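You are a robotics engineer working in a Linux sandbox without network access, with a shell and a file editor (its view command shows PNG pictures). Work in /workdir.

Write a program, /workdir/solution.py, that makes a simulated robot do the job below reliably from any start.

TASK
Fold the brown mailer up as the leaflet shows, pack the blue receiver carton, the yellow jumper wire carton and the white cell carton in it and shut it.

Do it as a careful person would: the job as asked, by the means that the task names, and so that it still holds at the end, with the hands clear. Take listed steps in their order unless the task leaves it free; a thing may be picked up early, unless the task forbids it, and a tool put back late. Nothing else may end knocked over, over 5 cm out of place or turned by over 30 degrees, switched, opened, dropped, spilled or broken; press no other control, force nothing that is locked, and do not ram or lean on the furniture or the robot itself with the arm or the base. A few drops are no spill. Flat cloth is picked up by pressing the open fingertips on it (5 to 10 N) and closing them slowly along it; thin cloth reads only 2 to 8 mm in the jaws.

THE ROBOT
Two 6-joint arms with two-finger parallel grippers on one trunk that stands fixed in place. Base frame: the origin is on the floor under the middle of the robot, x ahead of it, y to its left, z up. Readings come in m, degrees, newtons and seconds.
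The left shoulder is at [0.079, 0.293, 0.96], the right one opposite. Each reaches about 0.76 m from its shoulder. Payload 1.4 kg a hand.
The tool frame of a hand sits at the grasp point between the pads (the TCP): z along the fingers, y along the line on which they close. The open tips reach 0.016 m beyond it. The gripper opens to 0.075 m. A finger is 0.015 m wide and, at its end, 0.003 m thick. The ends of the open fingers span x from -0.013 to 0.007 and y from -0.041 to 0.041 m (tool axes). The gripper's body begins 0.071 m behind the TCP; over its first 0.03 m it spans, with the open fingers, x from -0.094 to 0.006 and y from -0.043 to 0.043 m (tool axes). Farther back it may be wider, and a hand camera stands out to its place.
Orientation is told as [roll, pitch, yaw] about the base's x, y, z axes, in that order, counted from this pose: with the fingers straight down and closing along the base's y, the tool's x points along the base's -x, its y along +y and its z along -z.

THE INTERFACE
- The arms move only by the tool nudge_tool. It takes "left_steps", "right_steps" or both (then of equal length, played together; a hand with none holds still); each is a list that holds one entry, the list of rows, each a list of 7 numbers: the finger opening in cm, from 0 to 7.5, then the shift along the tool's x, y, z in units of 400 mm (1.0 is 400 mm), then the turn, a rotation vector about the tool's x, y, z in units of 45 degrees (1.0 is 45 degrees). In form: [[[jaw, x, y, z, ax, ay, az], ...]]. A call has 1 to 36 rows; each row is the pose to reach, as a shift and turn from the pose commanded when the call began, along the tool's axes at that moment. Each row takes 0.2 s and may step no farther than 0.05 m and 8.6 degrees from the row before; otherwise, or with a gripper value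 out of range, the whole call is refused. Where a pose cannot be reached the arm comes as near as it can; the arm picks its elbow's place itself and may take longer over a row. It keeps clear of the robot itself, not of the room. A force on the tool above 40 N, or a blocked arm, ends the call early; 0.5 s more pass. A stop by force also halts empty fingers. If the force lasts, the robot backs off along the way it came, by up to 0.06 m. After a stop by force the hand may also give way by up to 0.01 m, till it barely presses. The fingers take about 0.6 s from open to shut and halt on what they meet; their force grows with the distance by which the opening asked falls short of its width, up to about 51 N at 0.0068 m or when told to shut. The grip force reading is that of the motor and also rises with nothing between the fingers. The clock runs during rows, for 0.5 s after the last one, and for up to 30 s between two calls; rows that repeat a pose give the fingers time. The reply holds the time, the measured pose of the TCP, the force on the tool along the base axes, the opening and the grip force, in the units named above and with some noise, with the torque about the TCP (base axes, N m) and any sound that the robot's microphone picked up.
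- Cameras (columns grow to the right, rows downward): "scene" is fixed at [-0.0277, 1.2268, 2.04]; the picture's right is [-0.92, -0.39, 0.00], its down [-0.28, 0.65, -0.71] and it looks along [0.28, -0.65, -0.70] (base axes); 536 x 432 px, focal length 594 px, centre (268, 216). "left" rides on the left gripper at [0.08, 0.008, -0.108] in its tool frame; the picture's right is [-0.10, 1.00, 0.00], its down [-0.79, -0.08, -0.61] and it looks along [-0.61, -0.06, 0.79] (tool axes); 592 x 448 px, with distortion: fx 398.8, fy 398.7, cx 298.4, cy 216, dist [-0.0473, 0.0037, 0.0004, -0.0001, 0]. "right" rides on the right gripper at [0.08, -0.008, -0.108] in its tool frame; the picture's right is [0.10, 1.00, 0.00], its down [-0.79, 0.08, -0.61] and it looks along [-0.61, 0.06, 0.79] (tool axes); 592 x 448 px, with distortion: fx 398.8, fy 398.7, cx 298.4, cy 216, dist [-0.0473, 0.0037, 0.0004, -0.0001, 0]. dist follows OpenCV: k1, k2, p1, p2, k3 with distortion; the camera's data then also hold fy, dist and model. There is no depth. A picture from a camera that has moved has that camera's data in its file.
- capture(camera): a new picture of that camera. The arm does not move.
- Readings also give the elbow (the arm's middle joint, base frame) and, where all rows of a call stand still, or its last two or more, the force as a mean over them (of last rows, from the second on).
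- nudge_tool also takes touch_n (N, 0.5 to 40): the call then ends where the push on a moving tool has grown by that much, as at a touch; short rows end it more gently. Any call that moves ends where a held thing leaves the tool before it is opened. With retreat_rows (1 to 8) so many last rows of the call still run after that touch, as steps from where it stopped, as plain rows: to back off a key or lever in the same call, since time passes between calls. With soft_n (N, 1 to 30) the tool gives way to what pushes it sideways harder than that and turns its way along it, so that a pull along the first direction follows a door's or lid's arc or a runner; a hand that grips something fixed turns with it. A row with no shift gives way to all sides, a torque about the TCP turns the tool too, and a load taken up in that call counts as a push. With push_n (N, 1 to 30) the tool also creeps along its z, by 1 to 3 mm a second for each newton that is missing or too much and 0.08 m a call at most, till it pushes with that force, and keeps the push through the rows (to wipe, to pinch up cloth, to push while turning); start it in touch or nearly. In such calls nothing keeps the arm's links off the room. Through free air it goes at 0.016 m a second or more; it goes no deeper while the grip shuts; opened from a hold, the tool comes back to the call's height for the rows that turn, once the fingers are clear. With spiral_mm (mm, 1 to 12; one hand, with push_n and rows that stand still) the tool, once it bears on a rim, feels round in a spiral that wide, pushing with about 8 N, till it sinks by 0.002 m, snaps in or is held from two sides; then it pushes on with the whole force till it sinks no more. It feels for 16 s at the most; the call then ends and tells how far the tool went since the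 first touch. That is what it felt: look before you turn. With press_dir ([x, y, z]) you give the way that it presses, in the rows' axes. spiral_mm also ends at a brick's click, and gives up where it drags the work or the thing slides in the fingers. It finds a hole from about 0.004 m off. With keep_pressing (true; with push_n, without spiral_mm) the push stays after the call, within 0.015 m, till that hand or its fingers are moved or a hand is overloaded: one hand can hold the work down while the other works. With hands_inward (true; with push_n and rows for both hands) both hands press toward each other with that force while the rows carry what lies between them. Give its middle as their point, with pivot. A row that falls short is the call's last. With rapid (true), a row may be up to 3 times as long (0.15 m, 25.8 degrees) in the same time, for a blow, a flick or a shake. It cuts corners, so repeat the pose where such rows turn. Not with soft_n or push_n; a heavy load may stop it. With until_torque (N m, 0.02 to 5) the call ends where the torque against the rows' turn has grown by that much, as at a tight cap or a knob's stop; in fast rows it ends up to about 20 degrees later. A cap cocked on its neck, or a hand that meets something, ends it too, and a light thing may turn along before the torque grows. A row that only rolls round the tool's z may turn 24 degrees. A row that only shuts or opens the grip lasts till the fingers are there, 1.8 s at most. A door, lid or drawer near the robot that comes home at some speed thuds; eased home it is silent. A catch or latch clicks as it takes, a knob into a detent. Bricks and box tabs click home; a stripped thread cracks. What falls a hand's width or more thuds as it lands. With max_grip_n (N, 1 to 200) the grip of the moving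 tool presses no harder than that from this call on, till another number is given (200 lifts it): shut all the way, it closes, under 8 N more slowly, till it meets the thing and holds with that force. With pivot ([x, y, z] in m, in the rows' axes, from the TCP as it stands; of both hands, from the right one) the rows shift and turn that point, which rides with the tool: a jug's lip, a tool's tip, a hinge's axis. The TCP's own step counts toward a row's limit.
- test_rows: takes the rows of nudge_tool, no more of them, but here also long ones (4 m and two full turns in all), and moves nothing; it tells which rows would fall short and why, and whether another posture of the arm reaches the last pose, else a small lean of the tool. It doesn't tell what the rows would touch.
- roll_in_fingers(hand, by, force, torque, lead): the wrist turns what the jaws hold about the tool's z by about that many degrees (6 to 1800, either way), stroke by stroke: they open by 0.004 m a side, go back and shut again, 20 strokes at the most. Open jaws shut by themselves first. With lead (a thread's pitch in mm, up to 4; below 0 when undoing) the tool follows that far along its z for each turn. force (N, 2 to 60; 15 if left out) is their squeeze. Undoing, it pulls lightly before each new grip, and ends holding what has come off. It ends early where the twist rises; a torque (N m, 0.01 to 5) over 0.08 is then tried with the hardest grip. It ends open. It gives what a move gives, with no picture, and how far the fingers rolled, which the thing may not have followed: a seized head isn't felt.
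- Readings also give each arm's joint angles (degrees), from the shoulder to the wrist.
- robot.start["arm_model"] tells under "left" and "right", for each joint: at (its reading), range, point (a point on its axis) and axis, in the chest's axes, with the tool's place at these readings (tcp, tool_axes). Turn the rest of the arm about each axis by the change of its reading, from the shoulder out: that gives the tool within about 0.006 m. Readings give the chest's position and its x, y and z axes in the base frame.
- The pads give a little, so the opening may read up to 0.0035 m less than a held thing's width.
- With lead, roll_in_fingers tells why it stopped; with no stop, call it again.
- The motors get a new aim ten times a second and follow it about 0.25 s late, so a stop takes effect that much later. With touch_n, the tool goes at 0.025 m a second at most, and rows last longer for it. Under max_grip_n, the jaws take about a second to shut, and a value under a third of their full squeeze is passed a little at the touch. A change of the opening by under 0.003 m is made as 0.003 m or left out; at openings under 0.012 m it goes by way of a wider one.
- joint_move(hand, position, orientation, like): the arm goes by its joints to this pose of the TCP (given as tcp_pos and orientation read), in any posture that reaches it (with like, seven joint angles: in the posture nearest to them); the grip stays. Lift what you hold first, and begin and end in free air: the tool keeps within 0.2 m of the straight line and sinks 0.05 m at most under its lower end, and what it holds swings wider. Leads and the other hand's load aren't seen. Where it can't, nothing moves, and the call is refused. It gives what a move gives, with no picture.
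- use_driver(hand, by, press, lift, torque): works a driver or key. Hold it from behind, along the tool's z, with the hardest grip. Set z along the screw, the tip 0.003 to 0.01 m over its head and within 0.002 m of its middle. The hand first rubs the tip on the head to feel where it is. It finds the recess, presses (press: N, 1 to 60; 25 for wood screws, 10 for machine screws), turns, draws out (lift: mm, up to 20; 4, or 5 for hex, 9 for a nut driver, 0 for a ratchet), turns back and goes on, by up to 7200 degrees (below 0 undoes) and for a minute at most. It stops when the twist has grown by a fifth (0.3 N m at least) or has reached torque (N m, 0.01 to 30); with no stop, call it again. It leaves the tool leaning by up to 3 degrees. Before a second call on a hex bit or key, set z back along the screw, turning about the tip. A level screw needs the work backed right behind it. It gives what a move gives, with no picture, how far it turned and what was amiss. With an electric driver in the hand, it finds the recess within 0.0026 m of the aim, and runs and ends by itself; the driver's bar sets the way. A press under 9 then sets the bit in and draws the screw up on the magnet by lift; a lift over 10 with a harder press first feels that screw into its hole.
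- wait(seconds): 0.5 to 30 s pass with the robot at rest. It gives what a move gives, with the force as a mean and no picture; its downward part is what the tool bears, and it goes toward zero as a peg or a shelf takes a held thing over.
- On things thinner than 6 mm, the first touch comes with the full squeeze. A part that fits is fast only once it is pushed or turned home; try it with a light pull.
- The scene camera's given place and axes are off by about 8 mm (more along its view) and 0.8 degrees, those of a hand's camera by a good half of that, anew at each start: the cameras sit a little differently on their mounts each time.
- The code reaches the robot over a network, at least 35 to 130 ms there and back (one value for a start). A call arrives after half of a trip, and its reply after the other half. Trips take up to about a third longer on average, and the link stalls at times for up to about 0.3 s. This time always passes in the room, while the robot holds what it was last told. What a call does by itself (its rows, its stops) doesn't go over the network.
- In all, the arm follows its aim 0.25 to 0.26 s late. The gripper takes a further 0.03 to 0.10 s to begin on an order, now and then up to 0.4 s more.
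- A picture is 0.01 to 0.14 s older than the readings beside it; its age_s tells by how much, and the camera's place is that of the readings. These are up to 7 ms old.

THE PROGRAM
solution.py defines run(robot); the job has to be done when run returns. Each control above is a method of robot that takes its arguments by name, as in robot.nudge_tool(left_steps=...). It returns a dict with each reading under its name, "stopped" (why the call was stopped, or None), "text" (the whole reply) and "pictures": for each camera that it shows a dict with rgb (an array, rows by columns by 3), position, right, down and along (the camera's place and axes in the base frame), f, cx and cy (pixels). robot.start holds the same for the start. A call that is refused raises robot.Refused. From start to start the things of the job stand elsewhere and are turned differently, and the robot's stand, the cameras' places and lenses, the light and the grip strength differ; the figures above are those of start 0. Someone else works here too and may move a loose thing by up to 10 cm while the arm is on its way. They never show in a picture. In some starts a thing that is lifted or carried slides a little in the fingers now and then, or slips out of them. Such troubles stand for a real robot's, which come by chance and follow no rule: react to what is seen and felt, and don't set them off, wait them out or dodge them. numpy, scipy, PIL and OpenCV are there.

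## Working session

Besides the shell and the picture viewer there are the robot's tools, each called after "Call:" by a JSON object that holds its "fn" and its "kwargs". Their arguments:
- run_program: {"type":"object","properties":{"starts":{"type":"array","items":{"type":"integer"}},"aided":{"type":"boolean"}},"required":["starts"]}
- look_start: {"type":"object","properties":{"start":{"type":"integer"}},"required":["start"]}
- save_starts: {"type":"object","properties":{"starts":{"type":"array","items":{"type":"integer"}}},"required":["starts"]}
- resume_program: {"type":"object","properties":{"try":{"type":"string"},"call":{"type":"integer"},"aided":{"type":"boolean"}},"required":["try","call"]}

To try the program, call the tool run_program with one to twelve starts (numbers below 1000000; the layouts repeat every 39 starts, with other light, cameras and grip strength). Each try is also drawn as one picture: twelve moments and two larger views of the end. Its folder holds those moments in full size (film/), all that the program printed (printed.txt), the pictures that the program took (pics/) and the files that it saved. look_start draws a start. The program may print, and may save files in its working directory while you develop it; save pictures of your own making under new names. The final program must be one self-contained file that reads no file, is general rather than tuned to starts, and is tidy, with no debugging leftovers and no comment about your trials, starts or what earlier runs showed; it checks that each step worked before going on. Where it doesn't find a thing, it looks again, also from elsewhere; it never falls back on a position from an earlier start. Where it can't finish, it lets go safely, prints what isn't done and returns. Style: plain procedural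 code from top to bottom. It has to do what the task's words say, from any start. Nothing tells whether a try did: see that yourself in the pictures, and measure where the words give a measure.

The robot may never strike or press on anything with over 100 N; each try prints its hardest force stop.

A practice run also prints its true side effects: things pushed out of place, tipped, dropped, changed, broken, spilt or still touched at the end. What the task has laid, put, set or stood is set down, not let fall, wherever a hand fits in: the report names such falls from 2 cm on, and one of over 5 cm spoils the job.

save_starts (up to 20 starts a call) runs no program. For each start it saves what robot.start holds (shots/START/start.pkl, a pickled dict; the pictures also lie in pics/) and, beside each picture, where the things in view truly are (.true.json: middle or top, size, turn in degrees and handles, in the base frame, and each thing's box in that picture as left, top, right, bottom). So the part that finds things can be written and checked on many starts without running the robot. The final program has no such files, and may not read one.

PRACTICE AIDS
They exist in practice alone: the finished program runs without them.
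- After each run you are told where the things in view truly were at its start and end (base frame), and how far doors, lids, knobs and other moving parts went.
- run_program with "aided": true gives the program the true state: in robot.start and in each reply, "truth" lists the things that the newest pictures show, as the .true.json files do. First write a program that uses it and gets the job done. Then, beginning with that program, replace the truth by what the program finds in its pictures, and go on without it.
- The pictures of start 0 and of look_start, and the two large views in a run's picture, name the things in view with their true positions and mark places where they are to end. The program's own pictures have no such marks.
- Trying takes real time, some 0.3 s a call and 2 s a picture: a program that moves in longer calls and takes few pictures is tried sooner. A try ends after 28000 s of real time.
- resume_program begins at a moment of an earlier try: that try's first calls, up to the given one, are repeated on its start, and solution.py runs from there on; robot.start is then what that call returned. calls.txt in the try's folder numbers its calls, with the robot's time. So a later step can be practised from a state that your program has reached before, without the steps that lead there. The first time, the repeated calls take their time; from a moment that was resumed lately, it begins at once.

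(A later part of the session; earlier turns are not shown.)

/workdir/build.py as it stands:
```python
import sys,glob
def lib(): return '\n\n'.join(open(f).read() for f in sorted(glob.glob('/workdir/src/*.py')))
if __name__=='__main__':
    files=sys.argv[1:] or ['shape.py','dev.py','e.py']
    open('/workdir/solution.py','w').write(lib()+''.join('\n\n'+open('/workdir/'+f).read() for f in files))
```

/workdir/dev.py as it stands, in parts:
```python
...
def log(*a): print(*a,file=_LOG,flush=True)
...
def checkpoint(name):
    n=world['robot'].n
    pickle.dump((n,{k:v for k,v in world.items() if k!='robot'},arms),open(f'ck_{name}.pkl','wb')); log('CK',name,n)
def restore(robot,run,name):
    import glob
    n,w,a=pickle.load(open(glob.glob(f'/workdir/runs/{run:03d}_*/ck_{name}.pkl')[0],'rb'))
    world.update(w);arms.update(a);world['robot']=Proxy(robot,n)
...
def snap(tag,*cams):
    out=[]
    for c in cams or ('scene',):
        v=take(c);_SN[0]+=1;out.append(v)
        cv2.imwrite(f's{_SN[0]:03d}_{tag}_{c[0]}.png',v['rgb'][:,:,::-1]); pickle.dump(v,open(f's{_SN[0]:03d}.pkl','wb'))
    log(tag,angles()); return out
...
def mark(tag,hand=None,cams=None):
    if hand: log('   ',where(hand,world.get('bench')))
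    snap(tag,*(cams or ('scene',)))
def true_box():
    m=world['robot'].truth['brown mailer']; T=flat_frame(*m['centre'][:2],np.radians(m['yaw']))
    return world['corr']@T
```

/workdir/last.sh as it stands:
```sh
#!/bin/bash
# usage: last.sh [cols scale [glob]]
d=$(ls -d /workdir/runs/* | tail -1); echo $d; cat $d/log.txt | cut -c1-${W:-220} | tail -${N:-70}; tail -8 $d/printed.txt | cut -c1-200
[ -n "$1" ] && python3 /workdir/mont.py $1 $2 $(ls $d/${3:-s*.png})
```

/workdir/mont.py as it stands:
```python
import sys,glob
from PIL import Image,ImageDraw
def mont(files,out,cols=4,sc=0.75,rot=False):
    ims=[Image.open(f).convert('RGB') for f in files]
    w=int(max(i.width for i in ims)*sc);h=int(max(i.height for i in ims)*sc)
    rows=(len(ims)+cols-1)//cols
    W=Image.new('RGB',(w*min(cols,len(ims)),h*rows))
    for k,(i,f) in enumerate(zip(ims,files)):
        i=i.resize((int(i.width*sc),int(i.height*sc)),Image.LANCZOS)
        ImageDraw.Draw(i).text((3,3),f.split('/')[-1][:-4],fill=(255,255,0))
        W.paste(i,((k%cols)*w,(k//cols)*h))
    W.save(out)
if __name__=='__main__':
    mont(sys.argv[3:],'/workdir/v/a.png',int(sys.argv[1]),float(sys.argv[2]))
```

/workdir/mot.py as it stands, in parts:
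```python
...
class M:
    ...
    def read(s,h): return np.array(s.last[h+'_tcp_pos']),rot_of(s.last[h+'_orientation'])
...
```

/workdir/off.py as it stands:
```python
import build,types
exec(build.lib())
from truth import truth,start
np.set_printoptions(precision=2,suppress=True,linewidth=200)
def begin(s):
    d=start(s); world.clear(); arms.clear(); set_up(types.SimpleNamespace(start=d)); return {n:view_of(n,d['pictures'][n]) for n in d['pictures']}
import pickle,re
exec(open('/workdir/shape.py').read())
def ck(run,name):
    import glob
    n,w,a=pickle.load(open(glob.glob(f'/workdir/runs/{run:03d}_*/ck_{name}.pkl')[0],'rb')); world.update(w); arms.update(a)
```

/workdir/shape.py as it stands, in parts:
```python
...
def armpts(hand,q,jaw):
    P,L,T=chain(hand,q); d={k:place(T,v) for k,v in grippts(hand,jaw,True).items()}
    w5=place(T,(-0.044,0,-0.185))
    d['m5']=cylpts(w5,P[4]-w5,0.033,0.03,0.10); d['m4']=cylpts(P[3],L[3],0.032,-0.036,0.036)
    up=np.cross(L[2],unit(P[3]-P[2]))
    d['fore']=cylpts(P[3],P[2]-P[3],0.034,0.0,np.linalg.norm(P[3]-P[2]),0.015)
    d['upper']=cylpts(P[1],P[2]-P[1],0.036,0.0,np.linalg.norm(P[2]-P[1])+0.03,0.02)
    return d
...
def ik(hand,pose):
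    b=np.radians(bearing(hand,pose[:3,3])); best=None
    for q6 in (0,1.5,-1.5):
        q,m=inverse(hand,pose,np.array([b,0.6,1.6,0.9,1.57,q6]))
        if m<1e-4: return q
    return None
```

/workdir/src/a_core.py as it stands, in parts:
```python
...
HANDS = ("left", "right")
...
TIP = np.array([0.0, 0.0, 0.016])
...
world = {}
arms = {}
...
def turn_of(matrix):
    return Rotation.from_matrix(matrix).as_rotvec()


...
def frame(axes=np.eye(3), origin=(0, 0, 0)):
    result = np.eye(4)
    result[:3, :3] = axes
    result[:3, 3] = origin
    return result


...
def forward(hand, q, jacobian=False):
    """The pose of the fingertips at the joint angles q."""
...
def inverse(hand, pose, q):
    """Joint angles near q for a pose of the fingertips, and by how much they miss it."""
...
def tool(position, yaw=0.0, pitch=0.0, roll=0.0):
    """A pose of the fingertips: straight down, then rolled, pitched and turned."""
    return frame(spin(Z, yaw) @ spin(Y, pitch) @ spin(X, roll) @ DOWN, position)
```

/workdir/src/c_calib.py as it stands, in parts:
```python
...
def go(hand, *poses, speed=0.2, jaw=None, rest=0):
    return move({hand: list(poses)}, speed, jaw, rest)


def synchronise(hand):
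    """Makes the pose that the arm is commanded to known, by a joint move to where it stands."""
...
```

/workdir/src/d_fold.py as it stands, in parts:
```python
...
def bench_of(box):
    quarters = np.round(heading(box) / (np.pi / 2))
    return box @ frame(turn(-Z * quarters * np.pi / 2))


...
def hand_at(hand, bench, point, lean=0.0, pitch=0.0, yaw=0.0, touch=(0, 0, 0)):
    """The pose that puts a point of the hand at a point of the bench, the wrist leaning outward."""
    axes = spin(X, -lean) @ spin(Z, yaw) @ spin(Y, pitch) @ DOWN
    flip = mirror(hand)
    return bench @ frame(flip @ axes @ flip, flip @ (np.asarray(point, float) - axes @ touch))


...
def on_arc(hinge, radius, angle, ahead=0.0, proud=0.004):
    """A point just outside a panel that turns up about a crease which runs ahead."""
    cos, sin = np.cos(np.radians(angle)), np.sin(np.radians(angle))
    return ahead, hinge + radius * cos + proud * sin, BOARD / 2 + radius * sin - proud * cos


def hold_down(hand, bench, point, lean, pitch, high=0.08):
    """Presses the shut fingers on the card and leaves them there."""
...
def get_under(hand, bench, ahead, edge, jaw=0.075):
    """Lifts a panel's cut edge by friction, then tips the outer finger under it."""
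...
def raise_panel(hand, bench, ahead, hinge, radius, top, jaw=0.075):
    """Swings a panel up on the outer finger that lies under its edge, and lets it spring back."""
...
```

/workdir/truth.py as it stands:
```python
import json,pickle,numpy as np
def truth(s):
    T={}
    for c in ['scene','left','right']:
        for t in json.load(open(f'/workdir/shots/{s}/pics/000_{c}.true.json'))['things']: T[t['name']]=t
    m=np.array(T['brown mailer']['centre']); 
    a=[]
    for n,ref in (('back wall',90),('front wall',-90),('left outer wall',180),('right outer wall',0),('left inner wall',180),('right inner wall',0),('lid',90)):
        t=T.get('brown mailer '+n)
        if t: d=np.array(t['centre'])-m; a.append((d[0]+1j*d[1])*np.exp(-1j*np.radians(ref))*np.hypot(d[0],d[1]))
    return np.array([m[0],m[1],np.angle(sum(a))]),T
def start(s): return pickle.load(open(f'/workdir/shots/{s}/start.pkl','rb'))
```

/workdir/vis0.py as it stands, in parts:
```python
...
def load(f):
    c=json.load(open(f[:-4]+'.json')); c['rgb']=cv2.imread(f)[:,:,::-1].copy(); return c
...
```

Call:
{"fn": "resume_program", "kwargs": {"try": "007_start2", "call": 28, "aided": true}}

```text
start 2: the program ran to its end; ended at 73 s after 12 calls; force stops 0; side effects: none; picture: runs/026_start2/film.png
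truly, at the start (base frame, m): brown mailer middle [0.432, 0.118, 0.741], turned -93.0 degrees; blue receiver carton middle [0.301, -0.089, 0.748], turned 82.0 degrees; brown mailer inside top [0.436, 0.118, 0.743], turned -93.0 degrees; yellow jumper wire carton middle [0.376, -0.183, 0.748], turned 23.0 degrees; white cell carton middle [0.542, -0.108, 0.749], turned 130.0 degrees; brown mailer front wall middle [0.347, 0.122, 0.741], turned to 0.0 degrees (shut 90.0, open 0.0); brown mailer right inner wall middle [0.423, -0.073, 0.741], turned to 0.0 degrees (shut 90.0, open 0.0); brown mailer left front ear middle [0.354, 0.233, 0.741], turned to -0.0 degrees (shut 90.0, open 0.0); brown mailer right front ear middle [0.343, 0.011, 0.741], turned to -0.0 degrees (shut 90.0, open 0.0); brown mailer right wall top middle [0.424, -0.039, 0.741], turned to 0.0 degrees (shut 90.0, open 0.0); brown mailer left outer wall middle [0.438, 0.24, 0.741], turned to -0.0 degrees (shut 90.0, open 0.0); brown mailer right outer wall middle [0.426, -0.004, 0.741], turned to -0.0 degrees (shut 90.0, open 0.0); brown mailer left wall top middle [0.44, 0.275, 0.741], turned to 0.0 degrees (shut 90.0, open 0.0); brown mailer back wall middle [0.518, 0.114, 0.741], turned to -0.0 degrees (shut 90.0, open 0.0); brown mailer left inner wall middle [0.442, 0.309, 0.741], turned to 0.0 degrees (shut 90.0, open 0.0); brown mailer right back ear middle [0.511, 0.003, 0.741], turned to 0.0 degrees (shut 90.0, open 0.0)
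truly, at the end (base frame, m): brown mailer middle [0.412, 0.135, 0.742], turned -9.0 degrees; blue receiver carton middle [0.301, -0.089, 0.748], turned 82.0 degrees; yellow jumper wire carton middle [0.376, -0.183, 0.748], turned 23.0 degrees; white cell carton middle [0.542, -0.108, 0.749], turned 130.0 degrees; brown mailer right front ear middle [0.508, 0.033, 0.742], turned to -0.0 degrees (shut 90.0, open 0.0); brown mailer left lid wing middle [0.338, 0.319, 0.741], turned to -0.0 degrees (shut 90.0, open 0.0); brown mailer right outer wall middle [0.533, 0.114, 0.742], turned to 0.0 degrees (shut 90.0, open 0.0); brown mailer right wall top middle [0.567, 0.109, 0.742], turned to -0.0 degrees (shut 90.0, open 0.0); brown mailer left back ear middle [0.316, 0.236, 0.742], turned to 0.1 degrees (shut 90.0, open 0.0); brown mailer right inner wall middle [0.601, 0.103, 0.742], turned to -0.0 degrees (shut 90.0, open 0.0); brown mailer lid middle [0.44, 0.302, 0.742], turned to 0.0 degrees (shut 90.0, open 0.0); brown mailer front wall middle [0.398, 0.05, 0.742], turned to -0.0 degrees (shut 90.0, open 0.0); brown mailer tuck flap middle [0.453, 0.381, 0.742], turned to 0.2 degrees (shut 90.0, open 0.0); brown mailer back wall middle [0.426, 0.219, 0.742], turned to -0.0 degrees (shut 90.0, open 0.0); brown mailer right back ear middle [0.536, 0.199, 0.742], turned to 0.1 degrees (shut 90.0, open 0.0); brown mailer left outer wall middle [0.291, 0.155, 0.742], turned to 0.0 degrees (shut 90.0, open 0.0)
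truly, parts that move: brown mailer front wall turns from 90 (shut) to 0 (open) degrees: 0 at the start, 0 to 0 on the way, -0 at the end; brown mailer right inner wall turns from 90 (shut) to 0 (open) degrees: 0 at the start, 0 to 0 on the way, -0 at the end; brown mailer left front ear turns from 90 (shut) to 0 (open) degrees: -0 at the start, -0 to 0.1 on the way, 0.1 at the end; brown mailer right front ear turns from 90 (shut) to 0 (open) degrees: -0 at the start, -0.1 to -0 on the way, -0 at the end; brown mailer right wall top turns from 90 (shut) to 0 (open) degrees: 0 at the start, 0 to 0 on the way, -0 at the end; brown mailer left outer wall turns from 90 (shut) to 0 (open) degrees: -0 at the start, -0 to -0 on the way, 0 at the end; brown mailer right outer wall turns from 90 (shut) to 0 (open) degrees: -0 at the start, -0 to -0 on the way, 0 at the end; brown mailer left wall top turns from 90 (shut) to 0 (open) degrees: 0 at the start, 0 to 0.4 on the way, 0.4 at the end
```

```bash
cd /workdir && ./last.sh 3 0.8
```

```text
/workdir/runs/026_start2
{'left': array([-0.125,  0.   ,  0.   ]), 'right': array([ 0.11 , -0.083,  0.   ])}
l at [424.  252.5 743.6] goal [429.1 249.7 743. ] dq [ 0.6  3.9  1.9 -1.4  2.   0.4] F [-1.0, 2.3, 14.9]
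r at [341.7  21.3 743.1] goal [339.1  17.3 743. ] dq [-0.1  3.7  1.8  2.4  2.6 -0.2] F [0.6, 0.2, 11.2]
l at [313.8 240.1 744.2] goal [321.6 238.4 743. ] dq [1.2 1.  3.3 3.9 1.7 0.5] F [6.9, 4.2, 6.6]
r at [434.1  15.4 742.5] goal [429.1  13.5 743. ] dq [-0.8  3.3 -0.4 -1.2  3.1 -1.4] F [-8.4, -4.8, 10.5]
stroke  | [0.423, 0.143, 0.742] -55.0 t0
  true [0.4158 0.1496] -53.703763381905006
{'left': array([-0.105,  0.175,  0.   ]), 'right': array([ 0.11 , -0.083,  0.   ])}
l at [494.7 337.9 744.3] goal [494.7 337.8 743. ] dq [-0.3  4.2  2.2 -1.3  2.  -1.3] F [0.4, 1.4, 13.2]
r at [419.7  11.4 742.1] goal [414.   11.8 743. ] dq [0.4 4.  1.7 2.4 2.6 0.2] F [1.3, 0.1, 12.5]
  ! 38  left hand out of reach, approached as far as the arm can: row 16 (row 16: the arm would meet the robot's body; short by 0.004 m and 0.0 degrees)
l at [300.5 315.5 744.4] goal [305. 315. 743.] dq [ 1.6 -1.5  6.5 -0.2  3.1  1.5] F [6.0, 4.1, 5.1]
r at [521.7  56.  743.1] goal [520.  57. 743.] dq [ 0.9  6.9 -5.9  3.5  2.5  0.9] F [-10.6, -8.5, 8.3]
stroke  | [0.412, 0.135, 0.742] -9.0 t0
  true [0.405  0.1413] -7.703763381905013
CK A 40
```

```bash
cd /workdir && cat > e.py <<'E'
import re
def run(robot):
    restore(robot,7,'cal'); out=[]
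    rng=np.random.default_rng(1)
    for hand in HANDS:
      for k in range(45):
        y=rng.uniform(-0.1,0.42) if hand=='left' else rng.uniform(-0.35,0.1); z=0.745+rng.choice([0,0,0.03,0.06,0.1,0.15]); yaw=rng.choice([0,0,-45,45,-90,90]); pitch=rng.choice([0,-15,-30,10]); roll=rng.choice([0,0,-40,40])
        xs=np.arange(0.39,0.12,-0.008)
        poses=[tool((x,y,z),yaw,pitch,roll) for x in xs]
        qs=[];q=ik(hand,poses[0])
        if q is None: continue
        for p in poses:
            q,m=inverse(hand,p,q)
            if m>1e-4: break
            qs.append(q)
        if len(qs)<5: continue
        to_tcp=frame(origin=-TIP); back=np.linalg.inv(arms[hand]['sent']@to_tcp); rows=[]
        for q in qs:
            step=back@forward(hand,q)@to_tcp; rows.append(np.r_[0,step[:3,3]/0.4,turn_of(step[:3,:3])/np.radians(45)].tolist())
        t=world['robot'].test_rows(**{hand+'_steps':[rows]})['text']
        out.append((hand,y,z,yaw,pitch,roll,qs,t))
    pickle.dump(out,open('probe.pkl','wb'))
    for o in out[:6]: log(o[:6],len(o[6]),o[7])
E
python3 build.py
```

```text
(no output)
```

Call:
{"fn": "resume_program", "kwargs": {"try": "007_start2", "call": 28}}

```text
start 2: the program ran to its end; ended at 58 s after 65 calls; force stops 0; side effects: none; picture: runs/027_start2/film.png
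truly, at the start (base frame, m): brown mailer middle [0.432, 0.118, 0.741], turned -93.0 degrees; blue receiver carton middle [0.301, -0.089, 0.748], turned 82.0 degrees; brown mailer inside top [0.436, 0.118, 0.743], turned -93.0 degrees; yellow jumper wire carton middle [0.376, -0.183, 0.748], turned 23.0 degrees; white cell carton middle [0.542, -0.108, 0.749], turned 130.0 degrees; brown mailer front wall middle [0.347, 0.122, 0.741], turned to 0.0 degrees (shut 90.0, open 0.0); brown mailer right inner wall middle [0.423, -0.073, 0.741], turned to 0.0 degrees (shut 90.0, open 0.0); brown mailer left front ear middle [0.354, 0.233, 0.741], turned to -0.0 degrees (shut 90.0, open 0.0); brown mailer right front ear middle [0.343, 0.011, 0.741], turned to -0.0 degrees (shut 90.0, open 0.0); brown mailer right wall top middle [0.424, -0.039, 0.741], turned to 0.0 degrees (shut 90.0, open 0.0); brown mailer left outer wall middle [0.438, 0.24, 0.741], turned to -0.0 degrees (shut 90.0, open 0.0); brown mailer right outer wall middle [0.426, -0.004, 0.741], turned to -0.0 degrees (shut 90.0, open 0.0); brown mailer left wall top middle [0.44, 0.275, 0.741], turned to 0.0 degrees (shut 90.0, open 0.0); brown mailer back wall middle [0.518, 0.114, 0.741], turned to -0.0 degrees (shut 90.0, open 0.0); brown mailer left inner wall middle [0.442, 0.309, 0.741], turned to 0.0 degrees (shut 90.0, open 0.0); brown mailer right back ear middle [0.511, 0.003, 0.741], turned to 0.0 degrees (shut 90.0, open 0.0)
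truly, at the end (base frame, m): brown mailer middle [0.432, 0.118, 0.741], turned -93.0 degrees; blue receiver carton middle [0.301, -0.089, 0.748], turned 82.0 degrees; brown mailer inside top [0.436, 0.118, 0.743], turned -93.0 degrees; yellow jumper wire carton middle [0.376, -0.183, 0.748], turned 23.0 degrees; white cell carton middle [0.542, -0.108, 0.749], turned 130.0 degrees; brown mailer left front ear middle [0.354, 0.233, 0.741], turned to -0.0 degrees (shut 90.0, open 0.0); brown mailer left inner wall middle [0.442, 0.309, 0.741], turned to 0.0 degrees (shut 90.0, open 0.0); brown mailer left wall top middle [0.44, 0.275, 0.741], turned to 0.0 degrees (shut 90.0, open 0.0); brown mailer left outer wall middle [0.438, 0.24, 0.741], turned to -0.0 degrees (shut 90.0, open 0.0); brown mailer front wall middle [0.347, 0.122, 0.741], turned to 0.0 degrees (shut 90.0, open 0.0); brown mailer left back ear middle [0.522, 0.225, 0.741], turned to 0.0 degrees (shut 90.0, open 0.0); brown mailer right inner wall middle [0.423, -0.073, 0.741], turned to 0.0 degrees (shut 90.0, open 0.0); brown mailer right front ear middle [0.343, 0.011, 0.741], turned to -0.0 degrees (shut 90.0, open 0.0); brown mailer back wall middle [0.518, 0.114, 0.741], turned to -0.0 degrees (shut 90.0, open 0.0); brown mailer right wall top middle [0.424, -0.039, 0.741], turned to 0.0 degrees (shut 90.0, open 0.0); top left desk drawer middle [0.001, -0.456, 0.618], slid to 0.0 (shut 0.0, open 0.33)
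truly, parts that move: brown mailer front wall turns from 90 (shut) to 0 (open) degrees: 0 at the start, 0 to 0 on the way, 0 at the end; brown mailer right inner wall turns from 90 (shut) to 0 (open) degrees: 0 at the start, 0 to 0 on the way, 0 at the end; brown mailer left front ear turns from 90 (shut) to 0 (open) degrees: -0 at the start, -0 to -0 on the way, -0 at the end; brown mailer right front ear turns from 90 (shut) to 0 (open) degrees: -0 at the start, -0 to -0 on the way, -0 at the end; brown mailer right wall top turns from 90 (shut) to 0 (open) degrees: 0 at the start, 0 to 0 on the way, 0 at the end; brown mailer left outer wall turns from 90 (shut) to 0 (open) degrees: -0 at the start, -0 to -0 on the way, -0 at the end; brown mailer right outer wall turns from 90 (shut) to 0 (open) degrees: -0 at the start, -0 to -0 on the way, -0 at the end; brown mailer left wall top turns from 90 (shut) to 0 (open) degrees: 0 at the start, 0 to 0 on the way, 0 at the end
```

```bash
cd /workdir && W=600 ./last.sh
```

```text
/workdir/runs/027_start2
('left', 0.16614724484413348, np.float64(0.845), np.int64(90), np.int64(0), np.int64(0)) 21 every row is in reach
('left', 0.3932977125113668, np.float64(0.745), np.int64(0), np.int64(10), np.int64(0)) 34 left hand would fall short: row 30, 31, 32, 33, 34 (row 30: the arm would meet the robot's body; short by 0.004 m and 0.0 degrees; no clear posture reaches the last pose from here)
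('left', 0.33040534878662975, np.float64(0.745), np.int64(-45), np.int64(-30), np.int64(-40)) 34 left hand would fall short: row 25, 26, 27, 28, 29, 30, 31, 32, 33, 34 (row 25: the arm would meet the robot's body; short by 0.005 m and 0.0 degrees; no clear posture reaches the last pose from here)
('left', 0.07146049257952791, np.float64(0.775), np.int64(-90), np.int64(0), np.int64(0)) 34 left hand would fall short: row 22, 23, 24, 25, 26, 27, 28, 29, 30, 31, 32, 33, 34 (row 22: the arm would meet the robot's body; short by 0.006 m and 0.0 degrees; no clear posture reaches the last pose from here)
('left', 0.13581890252993878, np.float64(0.895), np.int64(0), np.int64(-15), np.int64(0)) 34 every row is in reach
('left', 0.04581255415274077, np.float64(0.775), np.int64(-45), np.int64(0), np.int64(40)) 34 left hand would fall short: row 21, 22, 23, 24, 25, 26, 27, 28, 29, 30, 31, 32, 33, 34 (row 21: the arm would meet the robot's body; short by 0.007 m and 0.0 degrees; no clear posture reaches the last pose from here)
```

```bash
cd /workdir && cat > o1.py <<'E'
from off import *
from scipy.optimize import minimize
ck(7,'cal')
out=pickle.load(open('runs/027_start2/probe.pkl','rb')); data=[]
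for hand,y,z,yaw,pitch,roll,qs,t in out:
    m=re.search(r"row (\d+): the arm would meet the robot's body; short by ([\d.]+)",t)
    if m and int(m[1])>1:
        k=int(m[1])-1; q=qs[k]; d=armpts(hand,q,0.0); d={a:b+(float(m[2]),0,0) for a,b in d.items() if a not in('upper',)}
        data.append((hand,y,z,yaw,pitch,roll,d,0.39-0.008*k))
    elif not m and 'every' not in t: print(t[:150])
def dist(P,b): 
    x,z0,z1,w=b; d=np.stack([P[:,0]-x,np.maximum(z0-P[:,2],P[:,2]-z1),np.abs(P[:,1])-w],1)
    return np.linalg.norm(np.maximum(d,0),axis=1)+np.minimum(d.max(1),0)
def res(b): return np.array([min(dist(P,b).min() for P in d[6].values()) for d in data])
f=least_squares(res,[0.17,0.84,0.89,0.40],loss='soft_l1',f_scale=0.005); print(f.x*1000)
for d,r in zip(data,f.fun):
    k=min(d[6],key=lambda k:dist(d[6][k],f.x).min()); P=d[6][k]; print(d[0],'%.2f %.3f'%d[1:3],*d[3:6],'x %.3f'%d[7],k,P[dist(P,f.x).argmin()]*1000,'%.0f'%(r*1000))
E
python3 o1.py
```

```text
[301.4  889.4  890.8  403.03]
left 0.39 0.745 0 10 0 x 0.158 cam [163.2 397.3 890. ] -1
left 0.33 0.745 -45 -30 -40 x 0.198 body [273.22 401.49 891.19] 0
left 0.07 0.775 -90 0 0 x 0.222 body [243.   -20.54 889.67] -0
left 0.05 0.775 -45 0 40 x 0.230 cam [102.34  58.23 890.45] -0
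left 0.17 0.745 0 -15 -40 x 0.286 body [296.68 322.34 890.07] -1
left -0.08 0.845 45 10 0 x 0.190 f+ [230.69 -18.85 890.11] -1
left 0.21 0.845 0 -15 40 x 0.166 f+ [177.62 190.31 890.05] -1
left 0.31 0.895 0 -30 40 x 0.222 f- [221.01 307.76 890.64] -0
left 0.35 0.895 90 -15 0 x 0.182 f- [188.   341.59 893.32] 3
left 0.27 0.775 90 10 0 x 0.222 body [241.5  364.78 889.82] -0
left -0.09 0.775 -90 -15 40 x 0.262 body [ 225.17 -113.1   890.19] -1
left 0.03 0.845 -90 10 0 x 0.198 f- [188.   -38.96 890.11] -1
left 0.33 0.745 0 10 40 x 0.230 cam [167.13 251.41 890.27] -1
left 0.26 0.845 0 -30 0 x 0.262 f+ [236.37 278.5  890.25] -1
left -0.10 0.805 0 -30 0 x 0.198 cam [ 79.07 -92.97 889.91] -1
left -0.04 0.775 45 10 0 x 0.198 body [277.19   8.77 889.82] -0
left 0.28 0.805 45 0 0 x 0.198 f+ [184.02 290.94 889.  ] 0
left 0.35 0.745 45 0 40 x 0.174 body [281.87 270.97 890.46] -0
left 0.42 0.745 0 0 0 x 0.166 body [196.36 395.78 884.67] 5
left 0.26 0.845 0 0 0 x 0.214 f- [212.5 249.5 889. ] 0
left 0.12 0.775 45 -30 0 x 0.278 body [298.59 156.11 889.96] -1
left 0.09 0.745 -45 -30 0 x 0.270 body [292.53  95.49 890.28] -1
left -0.04 0.745 0 -15 0 x 0.294 body [295.77 -70.19 888.73] 1
left 0.06 0.845 0 10 -40 x 0.166 f- [254.39 112.2  890.12] -1
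right -0.01 0.845 45 -15 40 x 0.134 f+ [161.01 -17.8  890.05] -1
right -0.04 0.775 45 -30 0 x 0.270 body [270.01  14.15 889.96] -1
right -0.13 0.805 0 -15 0 x 0.182 f+ [ 161.66 -104.2   889.85] -0
right 0.08 0.775 -45 -30 0 x 0.278 body [298.59  47.   889.96] -1
right -0.27 0.895 -45 10 0 x 0.158 f+ [ 168.9  -267.55  894.13] 3
right 0.03 0.805 -45 10 40 x 0.230 body [273.49 -45.07 890.  ] -1
right -0.21 0.745 -45 -30 40 x 0.326 body [ 250.96 -245.26  890.25] -1
right -0.19 0.895 45 -30 0 x 0.230 f- [ 231.43 -193.49  891.75] 1
right -0.18 0.845 45 0 0 x 0.190 f+ [ 219.92 -137.46  889.  ] 0
right -0.13 0.805 90 10 0 x 0.222 body [183.   -41.31 890.26] -1
right 0.10 0.775 0 0 40 x 0.246 body [284.08 -32.09 889.5 ] -0
right -0.15 0.775 -45 10 0 x 0.198 body [ 277.19 -202.62  889.82] -0
right -0.29 0.775 0 0 -40 x 0.182 cam [ 118.   -206.14  890.45] -0
right -0.22 0.775 -90 10 0 x 0.222 body [ 241.5  -311.    889.82] -0
right -0.32 0.895 90 -15 -40 x 0.222 f+ [ 227.47 -322.1   892.08] 1
right -0.33 0.895 0 -15 -40 x 0.222 f+ [ 227.05 -333.22  892.08] 1
right -0.09 0.805 0 0 40 x 0.166 body [ 229.22 -158.24  890.14] -1
right -0.28 0.845 45 -30 0 x 0.198 f+ [ 166.79 -290.88  890.25] -1
right -0.33 0.775 0 -30 0 x 0.318 body [ 285.02 -351.52  889.77] -0
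right -0.11 0.745 -45 10 40 x 0.286 body [ 251.89 -252.85  890.11] -1
right -0.30 0.805 -45 0 0 x 0.198 f- [ 255.08 -381.71  889.  ] 0
right -0.08 0.745 0 -30 0 x 0.318 body [269.68 -58.   888.06] 1
right -0.22 0.805 0 10 -40 x 0.166 body [ 250.57 -194.7   890.  ] -1
right -0.06 0.745 45 -15 0 x 0.254 body [299.55 -37.87 890.93] 0
right -0.18 0.745 0 -15 0 x 0.294 body [ 295.77 -149.2   888.73] 1
right -0.25 0.775 -45 0 0 x 0.206 body [ 273.52 -292.9   889.67] -0
right 0.05 0.745 0 -30 0 x 0.318 body [268.68  70.25 888.06] 1
right 0.02 0.845 0 -15 0 x 0.166 f- [170.72   8.4  890.21] -1
```

```bash
cd /workdir && cat >> o1.py <<'E'
E
sed -i 's/^f=least_squares.*/best=None\nfor z0 in np.arange(0.76,0.89,0.01):\n  for z1 in np.arange(0.87,0.92,0.01):\n    for x in np.arange(0.14,0.21,0.005):\n        if z1>z0:\n            r=res([x,z0,z1,0.42]); c=np.abs(r).mean()\n            if best is None or c<best[0]: best=(c,x,z0,z1)\nprint(best); f=types.SimpleNamespace(x=[*best[1:],0.42]); f.fun=res(f.x)/' o1.py && python3 o1.py | awk 'NR==1 || $NF>8 || $NF<-8'
```

```text
(np.float64(0.007784398331456919), np.float64(0.20500000000000007), np.float64(0.8800000000000001), np.float64(0.89))
left 0.33 0.745 -45 -30 -40 x 0.198 body [218.32 365.76 863.38] 21
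left 0.17 0.745 0 -15 -40 x 0.286 cam [189.32 261.46 842.56] 37
left 0.31 0.895 0 -30 40 x 0.222 f- [217.31 304.15 897.06] 14
left 0.09 0.745 -45 -30 0 x 0.270 body [219.74 115.65 897.49] 17
right -0.19 0.895 45 -30 0 x 0.230 f+ [ 224.91 -192.62  898.68] 22
right -0.32 0.895 90 -15 -40 x 0.222 f+ [ 215.27 -324.85  902.36] 16
right -0.33 0.895 0 -15 -40 x 0.222 f- [ 225.93 -332.18  896.28] 22
right -0.08 0.745 0 -30 0 x 0.318 cam [223.79 -84.21 852.84] 33
right 0.05 0.745 0 -30 0 x 0.318 cam [222.79  44.03 852.84] 32
```

```bash
cd /workdir && python3 - <<'E'
s=open('o1.py').read().split('best=None')[0]
s+='''
for d in data:
    P=np.vstack(list(d[6].values())); P=P[P[:,0]<0.30]; d[6].clear(); d[6]['all']=P
best=[]
for z0 in np.arange(0.78,0.89,0.02):
  for z1 in np.arange(0.84,0.92,0.01):
    for x in np.arange(0.13,0.21,0.01):
        if z1>z0:
            r=res([x,z0,z1,0.42]); m=np.median(r); best.append((np.abs(r-m).mean(),x,z0,z1,m))
best.sort(); print(np.array(best[:5])*1000)
r=res([*best[0][1:4],0.42])
for d,k in zip(data,r): print(d[0],'%.2f %.3f'%d[1:3],*d[3:6],'x %.3f'%d[7],'%.0f'%(k*1000),end=' | ')
'''
open('o1.py','w').write(s)
E
python3 o1.py
```

```text
[[  7.5  200.   860.   870.    -4.64]
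 [  7.74 200.   860.   880.    -9.04]
 [  8.27 200.   880.   890.    -2.  ]
 [  8.31 200.   860.   890.   -13.09]
 [  8.87 200.   840.   850.    -4.14]]
left 0.39 0.745 0 10 0 x 0.158 -0 | left 0.33 0.745 -45 -30 -40 x 0.198 9 | left 0.07 0.775 -90 0 0 x 0.222 -4 | left 0.05 0.775 -45 0 40 x 0.230 -5 | left 0.17 0.745 0 -15 -40 x 0.286 17 | left -0.08 0.845 45 10 0 x 0.190 -5 | left 0.21 0.845 0 -15 40 x 0.166 -5 | left 0.31 0.895 0 -30 40 x 0.222 29 | left 0.35 0.895 90 -15 0 x 0.182 23 | left 0.27 0.775 90 10 0 x 0.222 -5 | left -0.09 0.775 -90 -15 40 x 0.262 -5 | left 0.03 0.845 -90 10 0 x 0.198 -0 | left 0.33 0.745 0 10 40 x 0.230 -5 | left 0.26 0.845 0 -30 0 x 0.262 27 | left -0.10 0.805 0 -30 0 x 0.198 -5 | left -0.04 0.775 45 10 0 x 0.198 -5 | left 0.28 0.805 45 0 0 x 0.198 -5 | left 0.35 0.745 45 0 40 x 0.174 -5 | left 0.42 0.745 0 0 0 x 0.166 -5 | left 0.26 0.845 0 0 0 x 0.214 12 | left 0.12 0.775 45 -30 0 x 0.278 -4 | left 0.09 0.745 -45 -30 0 x 0.270 12 | left -0.04 0.745 0 -15 0 x 0.294 -5 | left 0.06 0.845 0 10 -40 x 0.166 -5 | right -0.01 0.845 45 -15 40 x 0.134 -5 | right -0.04 0.775 45 -30 0 x 0.270 -4 | right -0.13 0.805 0 -15 0 x 0.182 -5 | right 0.08 0.775 -45 -30 0 x 0.278 -4 | right -0.27 0.895 -45 10 0 x 0.158 24 | right 0.03 0.805 -45 10 40 x 0.230 -5 | right -0.21 0.745 -45 -30 40 x 0.326 4 | right -0.19 0.895 45 -30 0 x 0.230 36 | right -0.18 0.845 45 0 0 x 0.190 -5 | right -0.13 0.805 90 10 0 x 0.222 -0 | right 0.10 0.775 0 0 40 x 0.246 -5 | right -0.15 0.775 -45 10 0 x 0.198 -5 | right -0.29 0.775 0 0 -40 x 0.182 -5 | right -0.22 0.775 -90 10 0 x 0.222 -5 | right -0.32 0.895 90 -15 -40 x 0.222 35 | right -0.33 0.895 0 -15 -40 x 0.222 35 | right -0.09 0.805 0 0 40 x 0.166 -5 | right -0.28 0.845 45 -30 0 x 0.198 -5 | right -0.33 0.775 0 -30 0 x 0.318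 -4 | right -0.11 0.745 -45 10 40 x 0.286 -5 | right -0.30 0.805 -45 0 0 x 0.198 -5 | right -0.08 0.745 0 -30 0 x 0.318 18 | right -0.22 0.805 0 10 -40 x 0.166 -5 | right -0.06 0.745 45 -15 0 x 0.254 -5 | right -0.18 0.745 0 -15 0 x 0.294 -5 | right -0.25 0.775 -45 0 0 x 0.206 -4 | right 0.05 0.745 0 -30 0 x 0.318 18 | right 0.02 0.845 0 -15 0 x 0.166 -5 | 
```

```bash
cd /workdir && sed -i 's/if z1>z0:/if z1>z0+0.045:/; s/np.arange(0.78,0.89,0.02)/np.arange(0.74,0.85,0.02)/; s/np.arange(0.84,0.92,0.01)/np.arange(0.82,0.90,0.005)/; s/np.arange(0.13,0.21,0.01)/np.arange(0.11,0.17,0.005)/; s/np.abs(r-m).mean()/np.minimum(np.abs(r-m),0.015).mean()/' o1.py && python3 o1.py
```

```text
[[  8.4  160.   780.   900.    -3.08]
 [  8.46 160.   740.   900.    -3.08]
 [  8.46 160.   760.   900.    -3.08]
 [  8.46 160.   800.   900.    -3.07]
 [  8.53 155.   780.   895.     1.92]]
left 0.39 0.745 0 10 0 x 0.158 -24 | left 0.33 0.745 -45 -30 -40 x 0.198 20 | left 0.07 0.775 -90 0 0 x 0.222 25 | left 0.05 0.775 -45 0 40 x 0.230 -37 | left 0.17 0.745 0 -15 -40 x 0.286 -2 | left -0.08 0.845 45 10 0 x 0.190 26 | left 0.21 0.845 0 -15 40 x 0.166 -8 | left 0.31 0.895 0 -30 40 x 0.222 19 | left 0.35 0.895 90 -15 0 x 0.182 23 | left 0.27 0.775 90 10 0 x 0.222 24 | left -0.09 0.775 -90 -15 40 x 0.262 -14 | left 0.03 0.845 -90 10 0 x 0.198 11 | left 0.33 0.745 0 10 40 x 0.230 -8 | left 0.26 0.845 0 -30 0 x 0.262 -3 | left -0.10 0.805 0 -30 0 x 0.198 -43 | left -0.04 0.775 45 10 0 x 0.198 6 | left 0.28 0.805 45 0 0 x 0.198 11 | left 0.35 0.745 45 0 40 x 0.174 -11 | left 0.42 0.745 0 0 0 x 0.166 -8 | left 0.26 0.845 0 0 0 x 0.214 52 | left 0.12 0.775 45 -30 0 x 0.278 -4 | left 0.09 0.745 -45 -30 0 x 0.270 -5 | left -0.04 0.745 0 -15 0 x 0.294 -1 | left 0.06 0.845 0 10 -40 x 0.166 8 | right -0.01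 0.845 45 -15 40 x 0.134 -21 | right -0.04 0.775 45 -30 0 x 0.270 -5 | right -0.13 0.805 0 -15 0 x 0.182 -6 | right 0.08 0.775 -45 -30 0 x 0.278 -4 | right -0.27 0.895 -45 10 0 x 0.158 -2 | right 0.03 0.805 -45 10 40 x 0.230 -6 | right -0.21 0.745 -45 -30 40 x 0.326 -5 | right -0.19 0.895 45 -30 0 x 0.230 47 | right -0.18 0.845 45 0 0 x 0.190 19 | right -0.13 0.805 90 10 0 x 0.222 23 | right 0.10 0.775 0 0 40 x 0.246 -14 | right -0.15 0.775 -45 10 0 x 0.198 6 | right -0.29 0.775 0 0 -40 x 0.182 -37 | right -0.22 0.775 -90 10 0 x 0.222 24 | right -0.32 0.895 90 -15 -40 x 0.222 28 | right -0.33 0.895 0 -15 -40 x 0.222 53 | right -0.09 0.805 0 0 40 x 0.166 -17 | right -0.28 0.845 45 -30 0 x 0.198 -3 | right -0.33 0.775 0 -30 0 x 0.318 -4 | right -0.11 0.745 -45 10 40 x 0.286 -4 | right -0.30 0.805 -45 0 0 x 0.198 11 | right -0.08 0.745 0 -30 0 x 0.318 -3 | right -0.22 0.805 0 10 -40 x 0.166 4 | right -0.06 0.745 45 -15 0 x 0.254 -4 | right -0.18 0.745 0 -15 0 x 0.294 -1 | right -0.25 0.775 -45 0 0 x 0.206 -5 | right 0.05 0.745 0 -30 0 x 0.318 -4 | right 0.02 0.845 0 -15 0 x 0.166 -7 | 
```

```bash
cd /workdir
cat > e.py <<'E'
def run(robot):
    restore(robot,26,'A'); snap('A'); synchronise('left')
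    bench=world['bench']=bench_of(true_box()); log(bench)
    go('left',hand_at('left',bench,(0,0.29,0.08),5))
    hold_down('right',bench,(0,0.035),52,-10)
    mark('hold','right')
    get_under('left',bench,0,0.2815); checkpoint('under')
    raise_panel('left',bench,0,0.054,0.213,90)
E
python3 build.py
```

```text
(no output)
```

Call:
{"fn": "resume_program", "kwargs": {"try": "026_start2", "call": 40, "aided": true}}

```text
start 2: the program ran to its end; ended at 107 s after 21 calls; force stops 0; side effects: spares box is still touched; picture: runs/028_start2/film.png
truly, at the start (base frame, m): brown mailer middle [0.432, 0.118, 0.741], turned -93.0 degrees; blue receiver carton middle [0.301, -0.089, 0.748], turned 82.0 degrees; brown mailer inside top [0.436, 0.118, 0.743], turned -93.0 degrees; yellow jumper wire carton middle [0.376, -0.183, 0.748], turned 23.0 degrees; white cell carton middle [0.542, -0.108, 0.749], turned 130.0 degrees; brown mailer front wall middle [0.347, 0.122, 0.741], turned to 0.0 degrees (shut 90.0, open 0.0); brown mailer right inner wall middle [0.423, -0.073, 0.741], turned to 0.0 degrees (shut 90.0, open 0.0); brown mailer left front ear middle [0.354, 0.233, 0.741], turned to -0.0 degrees (shut 90.0, open 0.0); brown mailer right front ear middle [0.343, 0.011, 0.741], turned to -0.0 degrees (shut 90.0, open 0.0); brown mailer right wall top middle [0.424, -0.039, 0.741], turned to 0.0 degrees (shut 90.0, open 0.0); brown mailer left outer wall middle [0.438, 0.24, 0.741], turned to -0.0 degrees (shut 90.0, open 0.0); brown mailer right outer wall middle [0.426, -0.004, 0.741], turned to -0.0 degrees (shut 90.0, open 0.0); brown mailer left wall top middle [0.44, 0.275, 0.741], turned to 0.0 degrees (shut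 90.0, open 0.0); brown mailer back wall middle [0.518, 0.114, 0.741], turned to -0.0 degrees (shut 90.0, open 0.0); brown mailer left inner wall middle [0.442, 0.309, 0.741], turned to 0.0 degrees (shut 90.0, open 0.0); brown mailer right back ear middle [0.511, 0.003, 0.741], turned to 0.0 degrees (shut 90.0, open 0.0)
truly, at the end (base frame, m): brown mailer middle [0.412, 0.135, 0.741], turned -9.0 degrees; blue receiver carton middle [0.301, -0.089, 0.748], turned 82.0 degrees; brown mailer inside top [0.413, 0.139, 0.743], turned -9.0 degrees; yellow jumper wire carton middle [0.376, -0.183, 0.748], turned 23.0 degrees; brown mailer front wall middle [0.398, 0.051, 0.742], turned to 1.3 degrees (shut 90.0, open 0.0); brown mailer tuck flap middle [0.447, 0.344, 0.858], turned to 1.4 degrees (shut 90.0, open 0.0); brown mailer left front ear middle [0.289, 0.07, 0.742], turned to 0.2 degrees (shut 90.0, open 0.0); brown mailer right front ear middle [0.508, 0.034, 0.742], turned to 0.0 degrees (shut 90.0, open 0.0); brown mailer left outer wall middle [0.291, 0.155, 0.742], turned to 0.2 degrees (shut 90.0, open 0.0); brown mailer back wall middle [0.425, 0.214, 0.76], turned to 35.7 degrees (shut 90.0, open 0.0); brown mailer right outer wall middle [0.533, 0.115, 0.742], turned to 0.1 degrees (shut 90.0, open 0.0); brown mailer lid middle [0.436, 0.28, 0.809], turned to 0.8 degrees (shut 90.0, open 0.0); brown mailer left wall top middle [0.257, 0.161, 0.742], turned to 0.3 degrees (shut 90.0, open 0.0); brown mailer right wall top middle [0.567, 0.109, 0.742], turned to -0.0 degrees (shut 90.0, open 0.0); brown mailer left back ear middle [0.315, 0.231, 0.759], turned to 0.1 degrees (shut 90.0, open 0.0); brown mailer right back ear middle [0.535, 0.194, 0.759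], turned to 0.1 degrees (shut 90.0, open 0.0)
truly, parts that move: brown mailer front wall turns from 90 (shut) to 0 (open) degrees: 0 at the start, 0 to 1.3 on the way, 1.3 at the end; brown mailer right inner wall turns from 90 (shut) to 0 (open) degrees: 0 at the start, 0 to 0 on the way, -0 at the end; brown mailer left front ear turns from 90 (shut) to 0 (open) degrees: -0 at the start, -0 to 0.2 on the way, 0.2 at the end; brown mailer right front ear turns from 90 (shut) to 0 (open) degrees: -0 at the start, -0.1 to -0 on the way, 0 at the end; brown mailer right wall top turns from 90 (shut) to 0 (open) degrees: 0 at the start, 0 to 0 on the way, -0 at the end; brown mailer left outer wall turns from 90 (shut) to 0 (open) degrees: -0 at the start, -0 to 0.2 on the way, 0.2 at the end; brown mailer right outer wall turns from 90 (shut) to 0 (open) degrees: -0 at the start, -0 to 0.1 on the way, 0.1 at the end; brown mailer left wall top turns from 90 (shut) to 0 (open) degrees: 0 at the start, 0 to 0.4 on the way, 0.3 at the end
```

```bash
cd /workdir && ./last.sh 3 0.9
```

```text
/workdir/runs/028_start2
A  | [0.412, 0.135, 0.742] -9.0 t0
[[ 0.991   0.1341  0.      0.405 ]
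 [-0.1341  0.991   0.      0.1413]
 [ 0.      0.      1.      0.74  ]
 [ 0.      0.      0.      1.    ]]
    r at [ -6.3 -42.5  -1.8] goal [  0. -35.   4.] dq [ 0.9  7.1  0.5 13.4  7.8 -2.3] F [-1.2, -2.6, 20.2]
hold  | [0.412, 0.135, 0.741] -9.0 t0
    l at [ -9.9 240.4   6.7] goal [-10.2 245.2   2.9] dq [ 1.3 -0.8  1.1  0.6 -5.1  1.2] F [2.9, 4.0, 1.4]
touch  | [0.412, 0.135, 0.741] -9.0 t0
    l at [ -9.8 237.8  17.6] goal [-10.2 244.2  18.9] dq [ 1.3 -1.8 -0.4  3.1 -4.8  1.2] F [0.8, 4.0, -3.5]
up bw=1 ld=1 | [0.412, 0.135, 0.741] -9.0 t0
    l at [ -0.5 248.6  41.4] goal [ -4.8 242.4  43.9] dq [ 0.5  1.6 -1.4  3.2  1.  -0.9] F [-7.5, -5.2, 0.4]
under bw=2 ld=2 | [0.412, 0.135, 0.741] -9.0 t0
CK under 57
    l at [  3.9  33.  240.1] goal [  0.   30.4 242.4] dq [ 0.3 -2.1  1.2 -0.8  0.5  0.7] F [7.8, 3.5, 1.9]
raised bw=80 fw=1 ld=11 tf=4 | [0.412, 0.135, 0.742] -9.0 t0
    l at [  6.6 242.8 169.7] goal [  0.  239.  170.3] dq [-0.3  1.5 -0.8  2.4  1.1 -1.3] F [-7.1, -6.3, 0.0]
let bw=36 fw=1 ld=1 tf=1 | [0.412, 0.135, 0.741] -9.0 t0
```

View /workdir/v/a.png

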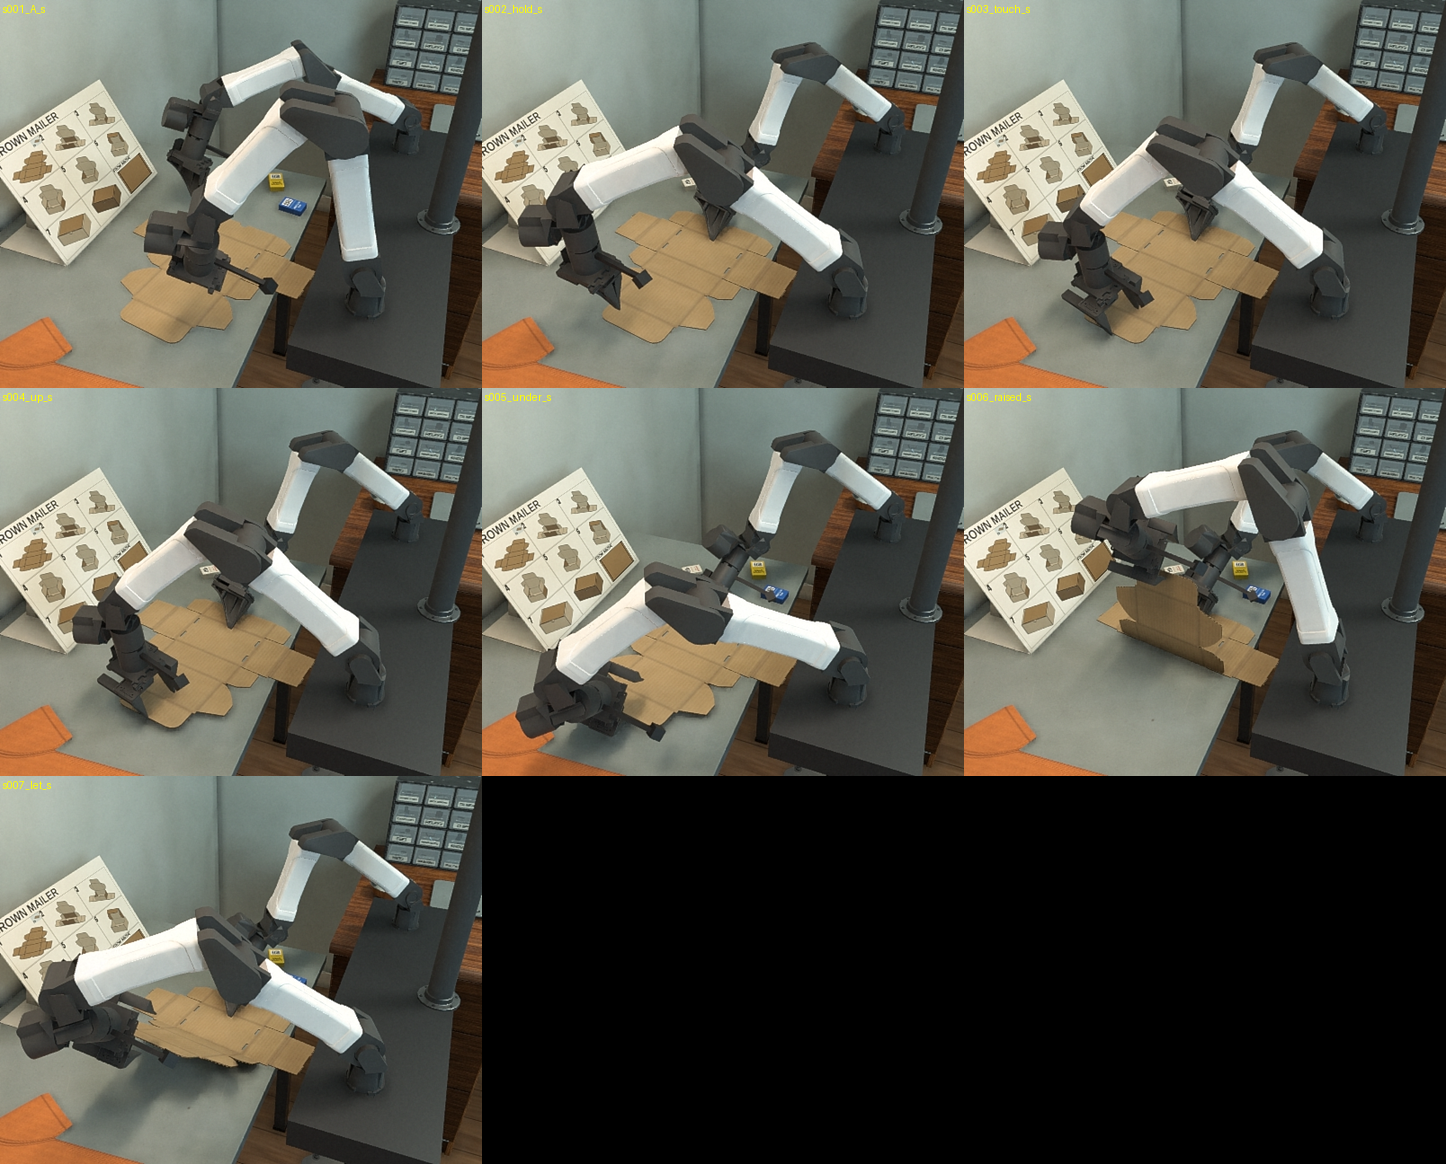

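```bash
cd /workdir && cat > e.py <<'E'
def overfold(hand, bench, ahead, hinge, first, least_lean,last=148):
    def at(angle, radius=0.05):
        return hand_at(hand, bench, on_arc(hinge, radius, angle, ahead), np.clip(115 - angle, least_lean, 65), -10)
    go(hand, arms[hand]["goal"], jaw=0.0, rest=3)
    p=at(first); go(hand, p@frame(origin=(0,0,-0.10)), p, speed=0.1)
    mark('at',hand)
    go(hand, *[at(angle) for angle in np.linspace(first, 100, 10)], speed=0.08, rest=2)
    mark('100',hand)
    go(hand, *[at(angle) for angle in np.linspace(100, last, 10)], speed=0.08, rest=2)
    mark("over", hand)
    world["robot"].wait(seconds=25)
    go(hand, *[at(angle) for angle in np.linspace(last, 68, 8)], at(68)@frame(origin=(0,0,-0.06)), speed=0.08)
    mark("set", hand)
def run(robot):
    restore(robot,28,'under'); bench=world['bench']
    raise_panel('left',bench,0,0.054,0.213,115)
    go('left',hand_at('left',bench,(0,0.27,0.09),65,-10),jaw=0.0)
    overfold('left',bench,0,0.054,45,25); checkpoint('back')
E
python3 build.py
```

```text
(no output)
```

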